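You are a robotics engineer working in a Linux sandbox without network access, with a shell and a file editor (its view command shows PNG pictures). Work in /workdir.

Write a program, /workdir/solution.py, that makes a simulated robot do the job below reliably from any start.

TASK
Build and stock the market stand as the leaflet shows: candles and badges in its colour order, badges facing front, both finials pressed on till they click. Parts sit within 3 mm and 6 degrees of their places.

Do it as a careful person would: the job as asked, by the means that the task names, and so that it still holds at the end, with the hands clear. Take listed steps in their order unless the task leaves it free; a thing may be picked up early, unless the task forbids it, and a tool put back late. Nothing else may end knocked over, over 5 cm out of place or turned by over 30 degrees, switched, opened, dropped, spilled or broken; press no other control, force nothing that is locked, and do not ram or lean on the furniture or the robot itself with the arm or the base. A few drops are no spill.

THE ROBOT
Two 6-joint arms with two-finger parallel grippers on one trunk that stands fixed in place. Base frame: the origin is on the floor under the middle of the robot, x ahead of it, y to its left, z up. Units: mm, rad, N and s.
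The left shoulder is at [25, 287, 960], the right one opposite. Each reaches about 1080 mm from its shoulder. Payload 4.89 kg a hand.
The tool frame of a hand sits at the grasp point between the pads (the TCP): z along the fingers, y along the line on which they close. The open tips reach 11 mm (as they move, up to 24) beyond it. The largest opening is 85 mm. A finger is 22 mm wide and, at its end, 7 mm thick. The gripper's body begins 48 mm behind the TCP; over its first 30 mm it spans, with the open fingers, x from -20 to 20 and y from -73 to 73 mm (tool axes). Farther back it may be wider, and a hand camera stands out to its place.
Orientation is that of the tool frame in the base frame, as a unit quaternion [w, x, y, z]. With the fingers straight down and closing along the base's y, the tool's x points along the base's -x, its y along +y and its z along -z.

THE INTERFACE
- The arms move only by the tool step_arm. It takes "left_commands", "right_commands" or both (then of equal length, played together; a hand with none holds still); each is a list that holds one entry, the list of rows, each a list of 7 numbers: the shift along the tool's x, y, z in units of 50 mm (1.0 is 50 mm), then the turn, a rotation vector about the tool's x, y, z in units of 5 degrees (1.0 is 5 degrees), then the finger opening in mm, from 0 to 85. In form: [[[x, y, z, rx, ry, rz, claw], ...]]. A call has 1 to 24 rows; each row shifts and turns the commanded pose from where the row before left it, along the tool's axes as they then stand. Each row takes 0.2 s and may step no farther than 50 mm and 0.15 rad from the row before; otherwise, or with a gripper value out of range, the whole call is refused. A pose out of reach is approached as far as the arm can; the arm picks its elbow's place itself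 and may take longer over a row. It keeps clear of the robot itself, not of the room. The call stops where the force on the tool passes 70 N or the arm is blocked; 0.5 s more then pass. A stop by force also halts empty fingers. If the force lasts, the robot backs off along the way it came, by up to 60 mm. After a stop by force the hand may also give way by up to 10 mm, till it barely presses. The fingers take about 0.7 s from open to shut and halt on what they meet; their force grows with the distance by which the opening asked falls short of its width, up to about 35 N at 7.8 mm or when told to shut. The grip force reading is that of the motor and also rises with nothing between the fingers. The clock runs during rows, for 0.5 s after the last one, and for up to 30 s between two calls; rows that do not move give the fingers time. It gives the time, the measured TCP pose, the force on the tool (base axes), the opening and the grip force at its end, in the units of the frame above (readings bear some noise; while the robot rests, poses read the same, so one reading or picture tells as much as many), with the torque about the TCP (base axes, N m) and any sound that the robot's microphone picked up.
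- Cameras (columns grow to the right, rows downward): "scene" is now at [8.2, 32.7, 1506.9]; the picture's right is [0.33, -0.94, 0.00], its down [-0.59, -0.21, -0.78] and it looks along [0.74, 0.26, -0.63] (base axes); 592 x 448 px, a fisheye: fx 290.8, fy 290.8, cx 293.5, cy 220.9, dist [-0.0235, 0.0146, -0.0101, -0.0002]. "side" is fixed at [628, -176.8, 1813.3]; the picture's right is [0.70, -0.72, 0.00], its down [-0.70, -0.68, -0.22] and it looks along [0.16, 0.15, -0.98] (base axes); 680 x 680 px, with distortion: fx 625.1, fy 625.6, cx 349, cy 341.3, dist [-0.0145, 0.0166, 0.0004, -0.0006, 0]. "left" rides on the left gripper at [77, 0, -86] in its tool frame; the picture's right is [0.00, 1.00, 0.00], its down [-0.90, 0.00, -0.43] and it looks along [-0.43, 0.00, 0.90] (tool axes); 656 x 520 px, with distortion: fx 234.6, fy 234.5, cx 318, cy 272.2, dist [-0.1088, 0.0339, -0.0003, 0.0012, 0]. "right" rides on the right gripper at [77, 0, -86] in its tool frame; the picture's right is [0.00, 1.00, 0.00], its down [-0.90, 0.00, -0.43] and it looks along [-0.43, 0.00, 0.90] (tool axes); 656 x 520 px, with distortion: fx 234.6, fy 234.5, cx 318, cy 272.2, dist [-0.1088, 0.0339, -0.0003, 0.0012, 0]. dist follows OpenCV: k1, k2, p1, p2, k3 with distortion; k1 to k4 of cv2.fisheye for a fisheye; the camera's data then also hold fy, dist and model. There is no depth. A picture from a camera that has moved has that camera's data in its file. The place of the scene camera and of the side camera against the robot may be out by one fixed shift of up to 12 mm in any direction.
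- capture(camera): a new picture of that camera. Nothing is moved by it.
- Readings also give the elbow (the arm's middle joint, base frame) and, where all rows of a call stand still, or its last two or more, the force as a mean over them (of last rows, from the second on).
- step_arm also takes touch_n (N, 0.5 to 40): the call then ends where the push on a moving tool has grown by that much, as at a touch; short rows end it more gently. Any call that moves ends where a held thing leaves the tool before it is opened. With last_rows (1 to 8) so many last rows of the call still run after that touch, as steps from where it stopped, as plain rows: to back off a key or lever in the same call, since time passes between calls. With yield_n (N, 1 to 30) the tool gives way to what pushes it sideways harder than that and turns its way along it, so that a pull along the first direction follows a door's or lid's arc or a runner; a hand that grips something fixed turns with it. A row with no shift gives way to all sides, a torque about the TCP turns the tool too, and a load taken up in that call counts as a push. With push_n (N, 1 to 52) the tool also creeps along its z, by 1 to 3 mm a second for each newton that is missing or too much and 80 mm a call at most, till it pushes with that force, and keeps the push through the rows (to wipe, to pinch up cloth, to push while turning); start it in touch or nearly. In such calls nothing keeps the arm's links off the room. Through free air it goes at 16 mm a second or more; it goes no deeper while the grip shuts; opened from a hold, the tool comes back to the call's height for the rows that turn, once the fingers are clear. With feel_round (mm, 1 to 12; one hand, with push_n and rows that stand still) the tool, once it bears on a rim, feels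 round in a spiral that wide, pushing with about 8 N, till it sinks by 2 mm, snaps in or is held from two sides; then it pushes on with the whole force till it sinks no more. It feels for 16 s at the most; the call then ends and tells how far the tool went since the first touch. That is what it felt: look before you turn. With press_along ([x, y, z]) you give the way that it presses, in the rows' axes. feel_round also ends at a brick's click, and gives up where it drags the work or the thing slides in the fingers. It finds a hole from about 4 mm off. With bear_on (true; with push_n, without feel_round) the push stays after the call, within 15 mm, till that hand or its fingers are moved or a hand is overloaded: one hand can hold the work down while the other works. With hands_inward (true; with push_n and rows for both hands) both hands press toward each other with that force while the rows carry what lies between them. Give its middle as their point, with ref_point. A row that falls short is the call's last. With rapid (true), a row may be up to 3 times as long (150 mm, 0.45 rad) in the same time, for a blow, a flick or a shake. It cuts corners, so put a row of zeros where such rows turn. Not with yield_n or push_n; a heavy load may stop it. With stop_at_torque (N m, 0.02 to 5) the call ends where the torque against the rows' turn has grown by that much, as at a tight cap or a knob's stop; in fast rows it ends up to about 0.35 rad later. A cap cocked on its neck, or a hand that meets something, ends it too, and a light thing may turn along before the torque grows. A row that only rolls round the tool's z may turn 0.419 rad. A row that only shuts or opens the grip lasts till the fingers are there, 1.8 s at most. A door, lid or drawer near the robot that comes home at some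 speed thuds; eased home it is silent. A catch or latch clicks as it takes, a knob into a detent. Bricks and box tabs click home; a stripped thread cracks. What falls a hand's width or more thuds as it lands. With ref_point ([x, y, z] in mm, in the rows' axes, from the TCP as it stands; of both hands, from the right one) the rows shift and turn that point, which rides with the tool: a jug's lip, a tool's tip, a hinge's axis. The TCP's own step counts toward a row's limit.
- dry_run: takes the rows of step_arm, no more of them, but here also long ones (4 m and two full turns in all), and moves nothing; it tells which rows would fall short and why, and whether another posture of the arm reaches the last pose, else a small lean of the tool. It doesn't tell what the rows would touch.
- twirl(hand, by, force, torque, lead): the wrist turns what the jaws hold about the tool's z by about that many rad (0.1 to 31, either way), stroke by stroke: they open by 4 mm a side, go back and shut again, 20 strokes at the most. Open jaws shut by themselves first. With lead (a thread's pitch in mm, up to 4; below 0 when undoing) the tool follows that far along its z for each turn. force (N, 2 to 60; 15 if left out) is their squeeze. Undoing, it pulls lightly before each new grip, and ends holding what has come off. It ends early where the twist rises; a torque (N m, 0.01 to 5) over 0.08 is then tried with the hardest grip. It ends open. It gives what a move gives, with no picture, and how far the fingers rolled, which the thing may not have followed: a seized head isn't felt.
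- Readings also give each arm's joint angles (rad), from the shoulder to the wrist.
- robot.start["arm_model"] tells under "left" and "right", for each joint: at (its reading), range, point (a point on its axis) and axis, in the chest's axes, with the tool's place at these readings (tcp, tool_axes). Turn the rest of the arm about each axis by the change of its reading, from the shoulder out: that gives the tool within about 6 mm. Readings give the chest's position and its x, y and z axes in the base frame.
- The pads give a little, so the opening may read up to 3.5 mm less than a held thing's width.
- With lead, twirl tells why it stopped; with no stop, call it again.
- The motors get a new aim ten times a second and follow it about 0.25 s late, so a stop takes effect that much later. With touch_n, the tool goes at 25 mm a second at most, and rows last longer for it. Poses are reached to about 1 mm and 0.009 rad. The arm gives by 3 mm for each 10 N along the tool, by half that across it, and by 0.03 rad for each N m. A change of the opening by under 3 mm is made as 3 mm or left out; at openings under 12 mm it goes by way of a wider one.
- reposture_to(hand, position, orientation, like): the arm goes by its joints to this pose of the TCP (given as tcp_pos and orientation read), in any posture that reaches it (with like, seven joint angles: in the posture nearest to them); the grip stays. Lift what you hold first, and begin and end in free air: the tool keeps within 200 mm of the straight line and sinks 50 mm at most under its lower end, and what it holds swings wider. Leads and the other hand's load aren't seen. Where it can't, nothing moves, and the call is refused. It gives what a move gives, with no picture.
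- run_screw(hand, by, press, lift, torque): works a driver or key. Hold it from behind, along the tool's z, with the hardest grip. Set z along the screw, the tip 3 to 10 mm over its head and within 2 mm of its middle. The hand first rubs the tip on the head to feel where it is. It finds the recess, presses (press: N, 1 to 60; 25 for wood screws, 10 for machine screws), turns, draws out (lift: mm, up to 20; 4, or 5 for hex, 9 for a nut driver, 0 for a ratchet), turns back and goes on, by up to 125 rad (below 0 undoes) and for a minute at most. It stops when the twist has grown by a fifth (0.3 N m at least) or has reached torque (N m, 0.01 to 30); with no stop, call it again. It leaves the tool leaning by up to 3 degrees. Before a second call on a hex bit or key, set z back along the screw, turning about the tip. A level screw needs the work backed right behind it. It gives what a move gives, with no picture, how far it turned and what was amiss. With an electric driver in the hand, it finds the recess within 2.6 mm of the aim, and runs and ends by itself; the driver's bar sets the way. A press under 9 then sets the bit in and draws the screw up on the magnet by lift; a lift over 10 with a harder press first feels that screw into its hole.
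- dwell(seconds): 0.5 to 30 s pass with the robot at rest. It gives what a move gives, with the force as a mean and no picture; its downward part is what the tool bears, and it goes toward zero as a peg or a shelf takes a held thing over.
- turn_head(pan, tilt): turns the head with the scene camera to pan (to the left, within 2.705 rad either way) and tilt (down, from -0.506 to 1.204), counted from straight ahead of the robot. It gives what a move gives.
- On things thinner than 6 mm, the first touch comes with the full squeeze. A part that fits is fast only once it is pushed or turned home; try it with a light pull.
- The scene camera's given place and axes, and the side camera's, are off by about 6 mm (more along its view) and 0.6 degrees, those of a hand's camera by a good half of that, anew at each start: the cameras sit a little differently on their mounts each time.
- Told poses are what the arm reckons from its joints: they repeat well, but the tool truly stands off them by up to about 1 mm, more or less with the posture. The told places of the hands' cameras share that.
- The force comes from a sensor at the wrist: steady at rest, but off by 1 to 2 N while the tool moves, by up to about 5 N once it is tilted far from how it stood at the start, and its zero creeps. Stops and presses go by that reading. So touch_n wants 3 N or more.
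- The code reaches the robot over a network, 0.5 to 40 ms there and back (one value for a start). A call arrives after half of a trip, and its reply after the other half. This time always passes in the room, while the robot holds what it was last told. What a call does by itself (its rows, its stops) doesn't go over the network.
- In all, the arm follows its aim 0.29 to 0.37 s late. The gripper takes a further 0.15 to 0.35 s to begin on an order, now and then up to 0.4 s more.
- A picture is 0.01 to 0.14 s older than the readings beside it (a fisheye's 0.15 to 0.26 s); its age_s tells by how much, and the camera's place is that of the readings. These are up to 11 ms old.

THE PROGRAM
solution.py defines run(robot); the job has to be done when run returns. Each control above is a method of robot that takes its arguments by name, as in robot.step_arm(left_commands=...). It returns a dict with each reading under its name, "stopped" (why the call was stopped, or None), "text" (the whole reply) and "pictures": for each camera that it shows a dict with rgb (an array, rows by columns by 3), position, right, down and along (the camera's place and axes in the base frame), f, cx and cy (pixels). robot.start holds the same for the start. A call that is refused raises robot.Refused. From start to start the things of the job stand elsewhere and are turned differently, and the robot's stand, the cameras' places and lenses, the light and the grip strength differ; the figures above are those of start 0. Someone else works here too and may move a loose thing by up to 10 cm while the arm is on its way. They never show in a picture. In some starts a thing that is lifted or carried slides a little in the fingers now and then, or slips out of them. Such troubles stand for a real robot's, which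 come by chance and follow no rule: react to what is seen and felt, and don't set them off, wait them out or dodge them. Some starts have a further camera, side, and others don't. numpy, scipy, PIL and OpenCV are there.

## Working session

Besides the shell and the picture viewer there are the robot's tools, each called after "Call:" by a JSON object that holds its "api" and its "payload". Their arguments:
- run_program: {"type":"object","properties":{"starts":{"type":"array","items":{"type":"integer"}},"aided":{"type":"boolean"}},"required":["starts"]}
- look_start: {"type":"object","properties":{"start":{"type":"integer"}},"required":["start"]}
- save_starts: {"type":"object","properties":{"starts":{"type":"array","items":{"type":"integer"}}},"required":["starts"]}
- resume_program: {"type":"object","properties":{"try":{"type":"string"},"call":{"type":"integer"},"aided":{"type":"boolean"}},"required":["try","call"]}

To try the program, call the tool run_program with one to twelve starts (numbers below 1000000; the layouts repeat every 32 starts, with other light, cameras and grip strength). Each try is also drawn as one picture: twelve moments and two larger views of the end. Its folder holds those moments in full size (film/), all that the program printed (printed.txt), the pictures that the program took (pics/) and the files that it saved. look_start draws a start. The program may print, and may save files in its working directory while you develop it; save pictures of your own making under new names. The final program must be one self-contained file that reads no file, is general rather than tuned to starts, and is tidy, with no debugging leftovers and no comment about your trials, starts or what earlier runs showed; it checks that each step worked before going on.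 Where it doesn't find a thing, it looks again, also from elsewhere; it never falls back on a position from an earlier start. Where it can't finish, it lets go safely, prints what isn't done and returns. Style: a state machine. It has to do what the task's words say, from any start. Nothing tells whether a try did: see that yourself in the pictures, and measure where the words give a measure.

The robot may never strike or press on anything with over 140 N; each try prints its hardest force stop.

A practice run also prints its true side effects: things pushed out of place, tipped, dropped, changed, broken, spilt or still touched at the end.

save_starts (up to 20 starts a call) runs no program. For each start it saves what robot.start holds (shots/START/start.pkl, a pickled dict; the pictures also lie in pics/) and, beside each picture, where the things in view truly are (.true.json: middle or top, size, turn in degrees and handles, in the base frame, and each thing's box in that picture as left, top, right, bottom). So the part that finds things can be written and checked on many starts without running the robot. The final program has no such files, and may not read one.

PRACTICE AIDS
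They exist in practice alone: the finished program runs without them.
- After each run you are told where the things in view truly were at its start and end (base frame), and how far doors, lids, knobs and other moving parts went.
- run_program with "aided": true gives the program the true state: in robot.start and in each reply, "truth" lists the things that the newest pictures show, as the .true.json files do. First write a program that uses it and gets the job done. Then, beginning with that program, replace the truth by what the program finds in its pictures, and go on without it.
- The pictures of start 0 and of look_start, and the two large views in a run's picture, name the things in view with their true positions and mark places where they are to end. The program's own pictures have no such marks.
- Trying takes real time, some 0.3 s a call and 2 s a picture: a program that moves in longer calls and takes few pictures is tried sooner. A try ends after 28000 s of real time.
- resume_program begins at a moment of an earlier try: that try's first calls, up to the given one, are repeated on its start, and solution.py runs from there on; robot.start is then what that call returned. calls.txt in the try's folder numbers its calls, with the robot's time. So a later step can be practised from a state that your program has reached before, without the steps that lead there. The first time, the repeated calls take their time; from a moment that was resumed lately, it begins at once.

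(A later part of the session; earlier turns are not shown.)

```bash
cd /workdir; sed -n 1,400p src/g_job.py
```

```text
# ---------------------------------------------------------------------------
# The job
# ---------------------------------------------------------------------------

# Poses to look over the table from: position, yaw and tilt.
TOURS = {
    "right": [((860, -290, 1000), 0, 0), ((880, -240, 980), 0, 20), ((900, -20, 950), 0, 45),
              ((870, 10, 1000), 0, 20), ((790, 10, 1000), 0, 0)],
    "left": [((800, 320, 1000), 0, 0), ((900, 320, 980), 0, 10)],
}
DETOURS = [(0, 0, 0), (-20, 40, 20), (20, -40, 10), (-50, 0, 40)]       # shifts of the tours for further looks
LOOK_HEIGHT = 920.0
TWIST_PER_MM = 1.5              # degrees that the base turns in the grip for each mm that it pries the fingers apart

MAX_SLIDES, MAX_MISHAPS = 7, 9


class Step:
    """A place on the base or the tray, the part that belongs there, and the steps whose parts carry it."""

    def __init__(self, kind, colour, root, place, supports=()):
        self.kind, self.colour, self.root, self.place, self.supports = kind, colour, root, place, supports
        self.ledges = (TRAY_TOP - place[2, 3],) if root.kind == "tray" else HANDLING[kind].ledges
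        self.depth = self.ledges[0]
        self.part, self.proud, self.clicked, self.passed, self.presses = None, False, False, False, 0

    def __str__(self):
        return f"{self.colour} {self.kind}"

    def carrier(self):
        if not self.supports:
            return self.root
        return self.supports[0].part if len(self.supports) == 1 else self.supports[0].part.parent

    def seat(self):
        """Where the part has to go, as its supports really stand."""
        if not self.supports:
            return self.root.world() @ self.place
        x, y, z = self.place[:3, 3]
        first, last = self.supports[0], self.supports[-1]
        xs = (x - 50, x + 50) if first is last else (first.place[0, 3], last.place[0, 3])
        left, right = [carry(support.part.world() @ inverse(support.place), (at, y, z + self.depth))
                       for support, at in zip((first, last), xs)]
        yaw = np.degrees(np.arctan2(*(right - left)[1::-1]))
        return at_height(pose((left + right) / 2), TABLE_Z + z) @ turn(EZ, yaw)


def leaflet_steps(base, badges, candles):
    sides = [Step("side", "brown", base, shift(x, 0, 8) @ turn(EZ, 90)) for x in (-125, 125)]
    lower = Step("candle shelf", "pink", base, shift(0, -30, 56), sides)
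    upper = Step("badge shelf", "teal", base, shift(0, 30, 92), sides)
    posts = [Step("post", "amber", base, shift(x, 30, 93), [upper]) for x in (-100, 100)]
    sign = Step("sign", "cream", base, shift(0, 30, 174), posts)
    return (sides + [lower, upper]
            + [Step("badge", colour, base, shift(44 * i, 30, 95), [upper]) for colour, i in zip(badges, ROW)]
            + [Step("candle", colour, base, shift(54 * i, -30, 20), [lower]) for colour, i in zip(candles, ROW)]
            + posts + [sign] + [Step("finial", "red", base, shift(x, 30, 211), [sign]) for x in (-100, 100)])


class Job:
    """The state machine. Each state is a method that returns the next one; a Trouble leads to recover."""

    def __init__(self, robot):
        self.refused = robot.Refused
        self.hands = [Hand(robot, "left"), Hand(robot, "right")]
        self.left, self.right = self.hands
        self.things, self.parts, self.steps, self.views = [], [], [], []
        self.hand = self.base = self.tray = self.leaflet = self.tray_places = self.room_at = self.area = None
        self.step = self.plan = self.goal = self.lost = None
        self.slides, self.mishaps, self.misses = 0, 0, []

    def run(self):
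        state = self.survey
        while state:
            try:
                log("state", state.__name__, quiet=True)  #dev
                state = state()
            except (Trouble, self.refused) as trouble:
                print(f"{self.step or state.__name__}: {trouble}")
                log("TROUBLE", state.__name__, trouble)  #dev
                state = None if state == self.give_up else self.recover

    # ----- moving -----

    def other_hand(self, hand):
        return self.right if hand is self.left else self.left

    def use(self, hand):
        """Park the other arm, so that this one has the table to itself."""
        if hand is not self.hand:
            self.park(self.other_hand(hand))
            self.hand = hand

    def park(self, hand):
        self.travel(hand, tool_pose((470, 460 * hand.sign, 1050)))

    def travel(self, hand, goal):
        for T in route(hand, goal, self.things):
            if (distance(T, hand.tool) > 1.5 or angle(T, hand.tool) > 1) and not hand.go(T, 32 if hand.load else 45):
                raise Trouble(f"the {hand.name} arm was stopped: {hand.stopped}")
        if distance(goal, hand.tool) > 8:
            raise Trouble(f"the {hand.name} arm fell short")

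    def withdraw(self, slant=0):
        """Open the fingers and draw them off the part."""
        hand = self.hand
        hand.grip(self.plan.grip.opening)
        goal = hand.within_reach(pose(way_out(hand.tool, slant) * (self.plan.clear + 10)) @ hand.tool)
        hand.glide((goal - hand.tool)[:3, 3], 15)

    def draw_out(self, height):
        """Raise the held part gently out of what it sits in. Where that comes along, set it back: False."""
        hand, start = self.hand, self.hand.tool
        hand.ease()
        for aside in (1, -2, 2, -1):
            free = hand.rise(start[2, 3] + height - hand.tool[2, 3], 3.5, touch_n=4.5)
            log("draw", round(hand.tool[2, 3] - start[2, 3], 1), hand.force - hand.free_force, quiet=free)  #dev
            if hand.force[2] < hand.free_force[2] - 4.5:
                break
            if free:
                return True
            hand.glide(0.7 * aside * hand.tool[:3, 1])
        hand.glide((start - hand.tool)[:3, 3], 3.0, touch_n=10)
        return False

    # ----- looking -----

    def look_from(self, hand, T):
        """A view from the pose T, or from as little over it as is safe."""
        self.use(hand)
        obstacles = obstacles_of(self.things, but=hand.load)
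        tools = [hand.within_reach(shift(z=z) @ T) for z in range(0, 200, 15)]
        self.travel(hand, next((T for T in tools if is_clear(hand, T, obstacles)), tools[-1]))
        return hand.look()

    def tour(self, hand):
        detour = pose(DETOURS[self.mishaps % len(DETOURS)])
        return [self.look_from(hand, detour @ tool_pose(*stop)) for stop in TOURS[hand.name]]

    def circle(self, hand, thing, yaws, height):
        """Views of a thing, from this height or as little more as is safe, with the hand turned by each of the yaws."""
        views, sample = [], next(view for view in self.views if view.hand is hand)
        obstacles = obstacles_of(self.things, but=hand.load)
        for yaw in yaws:
            for z in np.arange(height, 1130, 30):
                over = at_height(pose(thing.middle()), z) @ turn(EZ, yaw)
                tools = [hand.within_reach(over @ tool_pose((x, y, 0), 0, tilt))
                         for x in (-40, 0, 40) for y in (-50, 0, 50) for tilt in (0, 20)]
                tools = [T for T in tools if hand.strain(T) < np.inf and is_clear(hand, T, obstacles)]
                if tools:
                    views.append(self.look_from(hand, max(tools, key=lambda T: sample.moved_to(T).coverage(thing))))
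                    break
        return views

    def step_aside(self):
        """A view from beside where the hand is, which shows the face of what it has just let go."""
        hand, obstacles = self.hand, obstacles_of(self.things)
        tools = [hand.within_reach(shift(z=z) @ hand.tool @ shift(y=y)) for z in (0, 20, 40, 80) for y in (-50, 50)]
        return self.look_from(hand, next((T for T in tools if is_clear(hand, T, obstacles)), hand.tool))

    def find(self, kind, colour, views, z, yaws, spread, play=SETTLED):
        (score, T), = ColourMap(views).places(SHAPES[kind].marks, shift(z=z), yaws, 1)
        thing = Thing(kind, colour, T, play)
        fit(views, {thing: spread}, self.things, (12, 8, 4, 2))
        log("find", kind, round(score, 2), thing.pose[:3, 3], round(yaw_of(thing.pose), 1), round(lean_of(thing.pose), 1), round(agreement(views, [thing], self.things), 2))  #dev
        if score < 0.4:
            raise Trouble(f"the {kind} is not to be seen")
        self.things.append(thing)
        return thing

    def find_again(self, root):
        """Look at the base or the tray from above, and find it also where it has been moved."""
        before = root.pose  #dev
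        views = self.circle(self.hand, root, (0,), 980 + 25 * (self.mishaps % 3))
        if track(views, root, self.things) < 0.8:
            views += self.circle(self.hand, root, (-45, 45), 1020)
            seek_moved(views, root, self.things)
            if track(views, root, self.things) < 0.5:
                raise Trouble(f"the {root.kind} is not to be seen")
        log("again", root.kind, root.pose[:3, 3], round(yaw_of(root.pose), 1), tw(before, root.pose), len(views), round(agreement(views, [root], self.things), 2))  #dev

    def fill_tray(self, views):
        def add(kind, colour, T):
            part = Thing(kind, colour, T)
            part.seat(self.tray.pose @ T, self.tray)
            self.tray_places[part] = T
            self.parts.append(part)
            self.things.append(part)
            return part

        for x in (35, 90):
            add("side", "brown", shift(x, 70, 4) @ turn(EZ, 90))
        for x in (-90, -30):
            add("post", "amber", shift(x, 115, 5))
        for kind, y, colours in (("badge", -120, BADGE_FIGURE.colours), ("candle", -55, CANDLE_FIGURE.colours)):
            row = [add(kind, None, shift(58 * i, y, 4)) for i in ROW]
            table = [[presence(views, Thing(kind, colour, part.world()), []) for colour in colours] for part in row]
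            order, _, lead = best_order(np.sqrt(table), colours)
            log(kind, order, round(lead, 2))  #dev
            if lead < 0.4:
                raise Trouble(f"the {kind}s in the tray cannot be told apart")
            for part, colour in zip(row, order):
                part.colour = colour
        on_tray = ColourMap(views, self.things, around(self.tray.pose[:2, 3], 130))
        for score, T in on_tray.places(SHAPES["finial"].marks, shift(z=TABLE_Z + TRAY_TOP), [0], 2):
            log("finial", round(score, 2), (inverse(self.tray.pose) @ T)[:3, 3])  #dev
            finial = add("finial", "red", inverse(self.tray.pose) @ T)
            finial.home, finial.play = None, UPRIGHT
            del self.tray_places[finial]
            fit(views, {finial: finial.play}, self.things, (8, 4, 2))

    def spot(self):
        """Look at the part that is to be taken, and bring its pose up to date."""
        part, view = self.plan.part, self.hand.look()
        before = part.world()
        agreed = track([view], part.lineage()[-1], self.things)
        log("spot", tw(before, part.world()), round(agreed, 2), edge_count([view], [part], self.things), round(presence([view], part, self.things), 2), quiet=agreed > 0.7 and distance(before, part.world()) < 2.5)  #dev
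        if agreed >= 0.5 and not is_missing([view], part, self.things):
            self.hand.trust(view)
        elif lean_of(before) > 6 and not part.parent and agreed > 0.25:
            part.pose = before          # the search saw this fallen part better than one close look does
        else:
            raise Trouble(f"the {part.kind} is not where it was")

    def sight(self, resting=False):
        """Look at the held part and at its seat, and bring both up to date."""
        hand, root, view = self.hand, self.step.root, self.hand.look()
        before = hand.load.pose, root.pose  #dev
        track_load([view], hand.load, self.things, resting)
        agreed = track([view], root, self.things)
        log("sight part", tw(before[0], hand.load.pose), edge_count([view], [hand.load], self.things), "root", tw(before[1], root.pose)[[0, 1, 5]], round(agreed, 2))  #dev
        if agreed < (0.5 if root is self.base else 0.3):
            raise Trouble(f"the {root.kind} is not where it was")
        hand.trust(view)
        return view

    # ----- states: getting ready -----

    def survey(self):
        """Find the base, the tray and the leaflet, and learn how the right hand's camera sits."""
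        self.things, self.parts, self.tray_places = [], [], {}
        for hand in self.hands:
            hand.claw, hand.mount, hand.cast = 20.0, hand.told_mount, None
        self.views = views = self.tour(self.right)
        self.base = self.find("base", "wood", views, TABLE_Z, FULL_TURN, ON_TABLE)
        self.tray = self.find("tray", "wood", views, TABLE_Z, FULL_TURN, ON_TABLE)
        self.leaflet = self.find("leaflet", "cream", views[1:3], TABLE_Z, np.arange(-150, -30, 3.0), LEANING)
        views += self.circle(self.right, self.base, (-60, 75), 950)
        self.calibrate([self.base, self.tray])
        self.fill_tray(views)
        return self.survey_rack

    def calibrate(self, things):
        fit(self.views, dict.fromkeys(things, ON_TABLE), self.things, (10, 6, 3, 2, 2), calibrate=True)
        errors = [outline_errors([view], [thing], self.things) for view in self.views for thing in things]
        log("calibrate", self.base.pose[:3, 3], round(yaw_of(self.base.pose), 2), [round((e < 1.2).mean(), 2) for e in errors if len(e) > 200])  #dev
        if any(np.percentile(each, 35) > 1.2 for each in errors if len(each) > 200):
            raise Trouble("the pictures do not agree with each other")

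    def survey_rack(self):
        """Learn how the left hand's camera sits, and find the shelves and the sign."""
        views = self.tour(self.left)
        self.views = self.views + views
        views += self.circle(self.left, self.base, (0, -75, 60), 950)
        self.views += views[len(TOURS["left"]):]
        self.calibrate([self.base])
        for kind, colour in (("candle shelf", "pink"), ("badge shelf", "teal"), ("sign", "cream")):
            self.parts.append(self.find(kind, colour, views, RACK_Z, HALF_TURN, ON_RACK, LOOSE))
        for part in self.parts[-3:]:
            seek_on_rack(views, part, self.things)
            log("rack", part.pose[:3, 3], round(agreement(views, [part], self.things), 2))  #dev
        colours = ColourMap(self.views, self.things)
        self.room_at, self.area = colours.room_around(self.base), colours.table_area()
        log("area", np.array(self.area).ravel())  #dev
        return self.read_leaflet

    def read_leaflet(self):
        fit(self.views, {self.leaflet: LEANING}, self.things, (12, 8, 4, 2))
        badges, candles = [figure.read(self.views, self.leaflet) for figure in (BADGE_FIGURE, CANDLE_FIGURE)]
        if not (badges and candles):
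            raise Trouble("the colours on the leaflet are not clear")
        print(f"The leaflet shows the badges {', '.join(badges)} and the candles {', '.join(candles)}.")
        self.steps, self.mishaps = leaflet_steps(self.base, badges, candles), 0
        return self.make_room

    def parts_for(self, step):
        return [part for part in self.parts
                if (part.kind, part.colour) == (step.kind, step.colour) and self.base not in part.lineage()]

    def make_room(self):
        """Draw the bare base to where the arms reach all its places, if they do so badly where it lies."""
        demands = [(self.parts_for(step)[0], step.place) for step in self.steps
                   if step.kind in ("side", "badge", "finial") and abs(step.place[0, 3]) > 50]
        found = self.slides < MAX_SLIDES and plan_slide(self.base, demands, self.hands, self.things, self.room_at)
        if not found:
            return self.choose
        self.plan, self.goal = found
        log("slide to", self.goal[:3, 3], round(yaw_of(self.goal)), self.plan.hand.name, round(self.plan.cost, 1))  #dev
        return self.approach

    def slide(self):
        """Draw the base to its goal. Where it has twisted and pried the fingers apart, turn them square with it."""
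        hand, base = self.hand, self.base
        grip, width = inverse(base.pose) @ hand.tool, hand.opening
        hand.follow([T @ grip for T in slide_path(base.pose, self.goal)[1:]], touch_n=25)
        log("slid", hand.stopped, hand.force, hand.opening, twist_between(self.goal @ grip, hand.tool)[:3])  #dev
        for _ in range(3):
            if hand.opening > width + 0.8:
                twist = np.copysign(TWIST_PER_MM * (hand.opening - width), hand.torque[2])
                hand.go(hand.tool @ turn(hand.tool[2, :3], twist))
                log("untwist", twist, hand.opening, hand.torque)  #dev
        drawn = hand.tool @ inverse(grip)
        base.pose = shift(*drawn[:2, 3], TABLE_Z) @ turn(EZ, yaw_of(drawn))
        self.slides += 1
        self.withdraw()
        self.find_again(base)
        return self.make_room

    # ----- states: taking a part -----

    def stopovers(self, part):
        """Steps that put a part into one of the tray's free places for its kind, either way round."""
        free = [T for other, T in self.tray_places.items() if other.kind == part.kind and other.parent is not self.tray]
        yaws = (0, 180) if part.kind in ("side", "badge") else (0,)
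        return [Step(part.kind, part.colour, self.tray, place @ turn(EZ, yaw)) for place in free for yaw in yaws]

    def best_plan(self, parts, steps):
        """The cheapest plan that brings one of the parts to the seat of one of the steps, with that step."""
        plans = [(plan_move(part, part.as_seated(), step.seat(), self.hands, self.things), step)
                 for part in parts for step in steps]
        return min((one for one in plans if one[0]), key=lambda one: one[0].cost, default=(None, self.step))

    def next_step(self):
        return next((step for step in self.steps if not step.part), None)

    def choose(self):
        """Plan the next step. A fallen part may have to go by way of the tray, or be laid down afresh."""
        self.step = step = self.next_step()
        self.plan = self.goal = None
        if not step:
            return self.square_up
        if self.mishaps > MAX_MISHAPS:
            return self.give_up
        self.plan, _ = self.best_plan(self.parts_for(step), [step])
        part = min(self.parts_for(step), key=lambda part: bool(part.parent))
        if not self.plan:
            stopovers = [other for other in self.stopovers(part)
                         if plan_move(part, other.seat(), step.seat(), self.hands, self.things)]
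            self.plan, self.step = self.best_plan([part], stopovers)
        if not self.plan:
            goals = [step.seat()] + [other.seat() for other in stopovers]
            self.plan, self.goal = plan_turn_over(part, goals, self.hands, self.things, self.room_at)
        if not self.plan:
            self.lost = None if part.parent else part
            return self.nudge
        log("==", str(self.step), self.plan.hand.name, tool_angles(self.plan.grip.pose).round(), round(self.plan.cost, 1), self.step.root.kind if self.goal is None else self.goal[:3, 3])  #dev
        return self.approach

    def nudge(self):
        """Push a part that no grip can take clear of what hems it in, or nearer to the robot."""
        found = self.lost and plan_nudge(self.lost, self.hands, self.things, self.area, self.mishaps)
        if found:
            hand, first, last, rolls = found
            self.use(hand)
            hand.claw = 0.0
            self.travel(hand, hand.within_reach(shift(z=30) @ first))
            if hand.go(shift(z=5) @ first, 5.0, touch_n=4):
                hand.go(shift(z=-6 * rolls) @ first, 1.5, touch_n=4)
            if rolls:
                hand.rise(-1.2)
            log("nudge", hand.name, tool_angles(first).round(), tool_angles(last).round(), (last - first)[:3, 3], rolls, (hand.tool - first)[:3, 3], hand.force)  #dev
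            hand.go(shift(z=hand.tool[2, 3] - first[2, 3]) @ last, 4.0, touch_n=6)
            swept = (hand.tool - first)[:3, 3] * (1, 1, 0)
            self.lost.pose = pose(swept / 2 if rolls else swept) @ self.lost.pose
            hand.glide(-3 * unit(swept))
            hand.rise(30, 10)
        raise Trouble("no grip reaches both the part and its place")

    def grip_pose(self, short=0.0):
        """The tool's pose for the grip, or that far short of it."""
        T = self.plan.part.as_seated() @ self.plan.pick_turn
        return pose(way_out(T @ self.plan.grip.pose, self.plan.slant) * short) @ T @ self.plan.grip.pose

    def approach(self):
        hand, over = self.plan.hand, self.grip_pose(self.plan.clear)
        self.use(hand)
        hand.claw = self.plan.grip.opening
        self.travel(hand, hand.within_reach(at_height(over, max(LOOK_HEIGHT, over[2, 3]))))
        self.spot()
        return self.descend

    def descend(self):
        hand, guard = self.hand, {"touch_n": 6} if lean_of(self.plan.part.world()) > 6 else {}
        if not (hand.go(self.grip_pose(self.plan.clear), 25, **guard) and hand.go(self.grip_pose(6), touch_n=6)):
            raise Trouble("the fingers met something")
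        self.spot()
        hand.free_force = hand.force
        hand.go(self.grip_pose(3), touch_n=4)
        hand.glide((self.grip_pose() - hand.tool)[:3, 3], 2.0, touch_n=4)
        if self.plan.grip.grounded and not hand.bears():
```

```bash
cd /workdir; sed -n 401,770p src/g_job.py
```

```text
            hand.rise(-4, 1.0, touch_n=3.5)
        log("at grip", twist_between(self.grip_pose(), hand.tool)[:3], hand.stopped, hand.force, quiet=not hand.stopped)  #dev
        return self.grasp

    def grasp(self):
        hand, plan = self.hand, self.plan
        held, before = inverse(hand.tool) @ plan.part.world() @ plan.pick_turn, hand.force
        if plan.grip.grounded:          # fingers that miss a flat part must not shut against the ground
            hand.grip(plan.grip.width - 3)
        if not plan.grip.grounded or hand.opening > plan.grip.width - 1.5:
            hand.grip(0.0)
        log("grasp", hand.opening, hand.force - before, twist_between(inverse(plan.grip.pose), held)[:3])  #dev
        if hand.claw or not -4 < hand.opening - plan.grip.width < 2:
            raise Trouble("the fingers did not close on the part")
        if plan.part is self.base:
            return self.slide
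        hand.take(plan.part, plan.grip.squared(held))
        return self.lift

    def lift(self):
        hand, plan = self.hand, self.plan
        if not self.draw_out(FIRST_LIFT):
            hand.let_go()
            raise Trouble("the part does not come free")
        away = way_out(hand.tool, plan.slant) * plan.clear
        if np.hypot(*away[:2]) > 5:
            hand.glide(away, 5.0, touch_n=6)
        if self.goal is not None:
            return self.set_down
        # A part held by the pads' corners creeps out of them till it is upright, so there is no time to show it.
        return self.bring if plan.grip.grounded or plan.grip in HANDLING[plan.part.kind].grips else self.show

    def show(self):
        """Hold the part up before the other hand's camera, which sees from the side how it lies in the fingers."""
        hand, other, part = self.hand, self.other_hand(self.hand), self.plan.part
        self.travel(hand, tool_pose((560, 20 * hand.sign, 1060)))
        views = [hand.look()]
        other.claw = 20.0
        self.travel(other, tool_pose((575, 140 * other.sign, 1055), 0, 0, -35 * other.sign))
        views.append(other.look())
        self.park(other)
        before = part.pose  #dev
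        hand.take(part, part.pose)
        track_load(views, part, self.things)
        part.home, part.play = part.pose, np.minimum(part.play, 0.4)
        log("show", tw(before, part.pose), [edge_count([view], [part], self.things) for view in views], views[1].wobble[:3])  #dev
        return self.replan

    # ----- states: seating it -----

    def seated_tool(self, height):
        """The tool's pose with the held part this high over its seat."""
        return shift(z=height) @ self.step.seat() @ self.plan.seat_turn @ inverse(self.plan.part.pose)

    def seat_axes(self):
        return self.step.seat() @ self.plan.seat_turn

    def offset(self):
        """The held part's position from its seat, in the axes that it will have there."""
        return (inverse(self.seat_axes()) @ self.plan.part.world())[:3, 3]

    def bring(self):
        """Carry the part over all that stands on the base, and see that the base is still there."""
        hand, step = self.hand, self.step
        low = step.depth + SAG
        high = top_of([thing for thing in self.things if step.root in thing.lineage()]) + SAG - step.seat()[2, 3]
        for height in (high, low) if high > low + 12 else (low,):
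            self.travel(hand, hand.within_reach(self.seated_tool(height)))
            self.sight()
        self.misses = []
        return self.gauge

    def hover(self, aside, height):
        """Shift the held part to this place over its seat."""
        self.hand.ease()
        for _ in range(2):
            miss = (self.seat_axes() @ pose((*aside, height)) - self.plan.part.world())[:3, 3]
            if np.hypot(*miss[:2]) > 0.45 or abs(miss[2]) > 1.5:
                self.hand.glide(miss)

    def sink(self, force, floors, beyond=4.5):
        """Lower the held part till it bears with the force, or is held up when a little beyond one of the floors."""
        hand = self.hand
        for floor in floors:
            now = self.offset()[2]
            heights = np.arange(floor - beyond, now - 0.5, 1.5)
            heights = np.r_[heights[heights < floor + 6], heights[heights >= floor + 6][::2]][::-1]
            if len(heights):
                hand.follow([shift(z=height - now) @ hand.tool for height in heights], touch_n=force)
                log("sink", force, self.offset(), "TOUCH" if hand.stopped else "", hand.force - hand.free_force, quiet=not hand.bears())  #dev
                if hand.bears():
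                    break
        return self.offset()[2]

    def rest_on_rim(self):
        """Take the held part to be level and at the height of the rim of its seat."""
        part, tool = self.plan.part, self.hand.tool
        swing = np.cross(part.pose[:3, 2], tool[2, :3])[1]
        part.pose = pose(PAD_MIDDLE) @ pose(axes=spin(swing * EY)) @ pose(-PAD_MIDDLE) @ part.pose
        part.home = part.pose = inverse(tool) @ shift(z=self.step.depth - self.offset()[2]) @ part.world()

    def gauge(self):
        """Rest the part on the rim of its seat. That levels it and tells its height, so a look shows the rest."""
        hand, part, step = self.hand, self.plan.part, self.step
        beside = HANDLING[part.kind].beside
        aside = pose(self.seat_axes()[:3, :2] @ (beside or (0, 0)))
        height = max(self.offset()[2], step.depth + 4) if beside else step.depth + 8
        while hand.strain(aside @ self.seated_tool(height)) == np.inf and height > step.depth + 8:
            height -= 4
        if not hand.go(aside @ self.seated_tool(height), touch_n=8):
            raise Trouble("the part met something")
        hand.free_force = hand.force
        if not beside or self.sink(8, (step.depth,), 8.0) < step.depth - 6:
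            self.sight()
            return self.insert
        before = part.pose  #dev
        self.rest_on_rim()
        view = self.sight(resting=True)
        self.rest_on_rim()
        fit([view], {part: part.play * (1, 1, 0.05, 1, 0.1, 1)}, self.things, (6, 3, 2))
        part.home = part.pose
        log("gauge", tw(before, part.pose), "off", tw(self.seat_axes(), part.world()), edge_count([view], [part], self.things))  #dev
        return self.insert

    def insert(self):
        """Lower the part into its seat; where it lands on a ledge, hop round till it goes on.

        A part that spans two supports and lands on one dips onto the other, which then goes along with the hops.
        """
        hand, step, hop = self.hand, self.step, self.step.depth + 2.5
        hand.sounds = ""
        hand.rise(hop + 0.5 - self.offset()[2])
        if angle(hand.tool, self.seated_tool(0)) > 0.4:
            hand.go(pose(self.seat_axes()[:3, :2] @ likeliest_spot(self.misses)) @ self.seated_tool(hop + 0.5))
        dip = 5.0 if len(step.supports) > 1 else 1.5
        for _ in range(8 if len(step.supports) > 1 else 4):
            self.hover(likeliest_spot(self.misses), hop)
            height = self.sink(9, (*step.ledges, 0), 7.5 if step.kind == "side" else 4.5)
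            if height < {"finial": 6.5, "side": 4.5}.get(step.kind, min(step.ledges) / 4):
                return self.settle
            self.misses.append(self.offset()[:2])
            ledge = min(step.ledges, key=lambda level: abs(level - height))
            if not ledge - dip < height < ledge + 1.5:
                break
            hop = min(ledge + 2.5, height + 4)
        if len(self.misses) >= 8 + 4 * self.mishaps or not self.draw_out(max(step.depth - height, 0) + 4 + 2 * dip):
            raise Trouble("the part does not go in")
        return self.gauge

    def settle(self):
        """Push a finial, or a side that sticks, on as far as the fingers' hold allows."""
        kind = self.step.kind
        if (kind == "finial" and "snap" not in self.hand.sounds) or (kind == "side" and self.offset()[2] > 2.2):
            if self.sink(16, (0,)) < -3.5 and not self.hand.bears():
                raise Trouble("nothing bears the part")
        self.step.clicked = "snap" in self.hand.sounds
        return self.release

    def release(self):
        part, step = self.plan.part, self.step
        step.proud = self.offset()[2] > 2.2
        self.hand.let_go()
        part.seat(step.seat(), step.carrier())
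        step.part, step.presses = part, 0
        self.withdraw()
        return self.verify

    def lose(self, step, why):
        """Take it that a step's part is no longer in its seat."""
        self.lost, step.part = step.part, None
        self.lost.lay(self.lost.world())
        raise Trouble(why)

    def verify(self):
        """See that the part sits in its place; press it down where that is in doubt or where it has to click."""
        step, part, view = self.step, self.step.part, self.step_aside()
        if track([view], step.root, self.things) < 0.5:
            raise Trouble(f"the {step.root.kind} is not where it was")
        log("verify", tw(step.seat(), part.world()), edge_count([view], [part], self.things), round(presence([view], part, self.things, -1), 2))  #dev
        if is_missing([view], part, self.things):
            self.lose(step, "the part did not stay in its seat")
        doubtful = step.proud or agreement([view], [part], self.things) < 0.5
        if step.presses < (2 if step.kind == "finial" and not step.clicked else 1 if doubtful else 0):
            return self.press_down
        if step.root is self.base and not step.passed:
            step.passed, self.mishaps = True, 0
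        return self.inspect if self.next_step() and self.next_step().kind == "sign" else self.choose

    def press_down(self):
        """Press on top of the part with the shut fingers, which also tells how high it stands."""
        step = self.step
        step.presses += 1
        step.part.seat(step.seat(), step.carrier())
        hand, T = plan_press(step.part, self.hands, self.things)
        self.use(hand)
        hand.claw, hand.sounds = 0.0, ""
        self.travel(hand, hand.within_reach(shift(z=step.depth + 8) @ T))
        view = hand.look()
        track([view], step.root, self.things)
        hand.trust(view)
        T = plan_press(step.part, [hand], self.things)[1]
        if hand.go(shift(z=5) @ T, 3.0, touch_n=4):
            hand.rise(-10, 1.5, touch_n=4)
        log("on top", hand.name, tool_angles(T), (hand.tool - T)[:3, 3], hand.force)  #dev
        for force in (28, 40, 52) if step.kind == "finial" else (10,):
            if "snap" not in hand.sounds and hand.tool[2, 3] > T[2, 3] - 4:
                hand.press(force)
                log("press", force, (hand.tool - T)[:3, 3], hand.force)  #dev
        height = hand.tool[2, 3] - T[2, 3]
        hand.rise(30, 10)
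        hand.grip(30.0)
        step.clicked |= "snap" in hand.sounds
        if abs(height) > 3.5 and not step.clicked:
            self.lose(step, "the part does not sit right")
        step.proud = False
        return self.verify

    # ----- states: putting things right, and ending -----

    def recover(self):
        """Draw the hand clear, look where things are now, and go on from there."""
        hand, plan, step = self.hand, self.plan, self.step
        self.mishaps += 1
        if self.mishaps > MAX_MISHAPS:
            return self.give_up
        if not self.steps:
            return self.survey
        if hand.load and self.goal is not None and self.find_resting_place():
            return self.set_down
        if hand.load:
            sunk = step.depth + 9 - self.offset()[2]
            if sunk > 2 and np.hypot(*self.offset()[:2]) < 10 and not self.draw_out(sunk):
                return self.release
            self.find_again(step.root)
            return self.show
        if plan and hand is plan.hand and distance(hand.tool, self.grip_pose()) < plan.clear:
            self.withdraw(plan.slant)
        if plan and plan.part is not self.base and not step.part:
            self.lost = plan.part
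        self.find_again(self.base)
        if self.lost:
            return self.search
        if step and step.part:
            return self.verify
        return self.choose if self.steps[0].part else self.make_room

    def replan(self):
        """Go on with the held part. Where its seat has got out of reach, put it into the tray or onto the table."""
        hand, part = self.hand, self.plan.part
        handling, obstacles = HANDLING[part.kind], obstacles_of(self.things, but=part)
        for step in [self.step] + self.stopovers(part):
            tools, strains = handling.strains(hand, step.seat(), inverse(part.pose))
            cost, i = roomiest(hand, tools, strains, self.plan.grip.width + 4, obstacles)
            if cost < np.inf:
                self.step, self.plan.seat_turn = step, handling.turns[i]
                return self.bring
        if not self.find_resting_place():
            raise Trouble("the seat is out of reach")
        return self.set_down

    def find_resting_place(self):
        """Make a free place on the table the goal for the held part, if the hand reaches one."""
        hand, part = self.hand, self.hand.load
        stance = pose(axes=spin(np.cross(hand.tool[:3, 2], -EZ)) @ part.world()[:3, :3])
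        rests = resting_poses(part, [stance], part.middle(), self.things, self.room_at)
        self.goal = next((T for T in rests if hand.strain(T @ inverse(part.pose)) < np.inf), None)
        self.plan.seat_turn = np.eye(4)
        return self.goal is not None

    def set_down(self):
        """Lay the held part on the table at the goal."""
        hand = self.hand
        T = self.goal @ self.plan.seat_turn @ inverse(hand.load.pose)
        self.travel(hand, hand.within_reach(shift(z=SAG) @ T))
        if hand.go(shift(z=4) @ T, 3.5, touch_n=5):
            hand.rise(-8, 1.5, touch_n=5)
        self.lost, self.mishaps = hand.load, self.mishaps + 1
        hand.let_go()
        self.withdraw()
        return self.search

    def views_round(self, part, height):
        hand = self.left if part.middle()[1] > 60 else self.right
        hand.claw = 20.0
        return self.circle(hand, part, (0, -65, 65), height)

    def seek(self, views, part):
        """Whether the views show the part somewhere on the table, and closer ones bear that out."""
        known = part, part.world(), self.things, self.area
        return (seek_part(views, *known, self.area)
                and seek_part(views + self.views_round(part, 880), *known, around(part.middle(), 60)))

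    def search(self):
        """Look for a part that is not where it was taken to be: round its old place, then all over the table."""
        part, step, self.plan, self.goal = self.lost, self.step, None, None
        if distance(part.world(), self.tray.pose) < 260:
            self.use(self.right)
            self.find_again(self.tray)
        views = self.views_round(part, 960)
        track(views, part, self.things)
        log("search", part.middle(), round(presence(views, part, self.things), 2), edge_count(views, [part], self.things))  #dev
        if presence(views, part, self.things) < 0.7 or agreement(views, [part], self.things) < 0.85:
            if not (self.seek(views, part) or self.seek(self.tour(self.left) + self.tour(self.right), part)):
                raise Trouble("the part is not to be seen")
            log("found", part.middle(), part.world()[:3, 2], part.world()[:3, 1])  #dev
        self.lost = None
        if not part.parent:
            rest(part, self.things)
        if part in self.tray_places and is_at(part, self.tray.pose @ self.tray_places[part]):
            part.seat(self.tray.pose @ self.tray_places[part], self.tray)
        elif is_at(part, step.seat()):
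            part.seat(step.seat(), step.carrier())
            step.part, step.proud, step.presses = part, True, 0
            return self.verify
        return self.choose if self.steps[0].part or not part.parent else self.make_room

    def square_up(self):
        """Ease the shelves to the back of their play, which makes up for the badges' leaning forward in their slots."""
        base, found = self.base, plan_push(self.base, self.hands, self.things)
        if not found:
            return self.inspect
        hand, push = found
        self.use(hand)
        hand.claw, short = 0.0, shift(y=-8) @ push
        self.travel(hand, base.pose @ STANDOFF @ push)
        view = hand.look()
        if track([view], base, self.things) < 0.5:
            raise Trouble("the stand is not where it was")
        hand.trust(view)
        if hand.go(base.pose @ short, 5.0, touch_n=5):
            log('before', hand.name, tool_angles(hand.tool).round(), hand.force @ base.pose[:3, :3])  #dev
            hand.go(base.pose @ push, 1.0, touch_n=10)
        log('pushed', hand.stopped, hand.force @ base.pose[:3, :3], (inverse(base.pose) @ hand.tool - push)[:3, 3])  #dev
        hand.follow([hand.within_reach(base.pose @ T) for T in (short, STANDOFF @ push)])
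        hand.grip(20.0)
        return self.inspect

    def inspect(self):
        """Look the stand over, before the sign goes on and at the end. A part that is astray is taken again."""
        self.plan, views = None, self.circle(self.hand, self.base, (0, -60, 60), 1000)
        if track(views, self.base, self.things) < 0.5:
            raise Trouble("the stand is not where it was")
        log("inspect", [(round(float(presence(views, s.part, self.things)), 1), round(agreement(views, [s.part], self.things), 1)) for s in self.steps if s.part])  #dev
        for self.step in self.steps:
            part = self.step.part
            if not part:
                return self.choose
            if (part.kind == "post" and has_tipped(views, part, self.things)) or is_missing(views, part, self.things):
                self.lose(self.step, "the part is no longer in its seat")
        self.step = None
        return self.finish

    def finish(self):
        for hand in self.hands:
            self.park(hand)
        loose = sum(step.kind == "finial" and not step.clicked for step in self.steps)
        print(f"Not done: no click was heard from {loose} finial(s)." if loose else "The stand is built and stocked.")

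    def give_up(self):
        """Say what is left, lay down what is held, and draw the arms back."""
        left = ", ".join(str(step) for step in self.steps if not step.part) or "the last check"
        print("Not done:", left if self.steps else "nothing is built, as not all things could be made out")
        if self.hand and self.hand.load and self.find_resting_place():
            self.set_down()
        for hand in self.hands:
            self.park(hand)


def run(robot):
    Job(robot).run()
```

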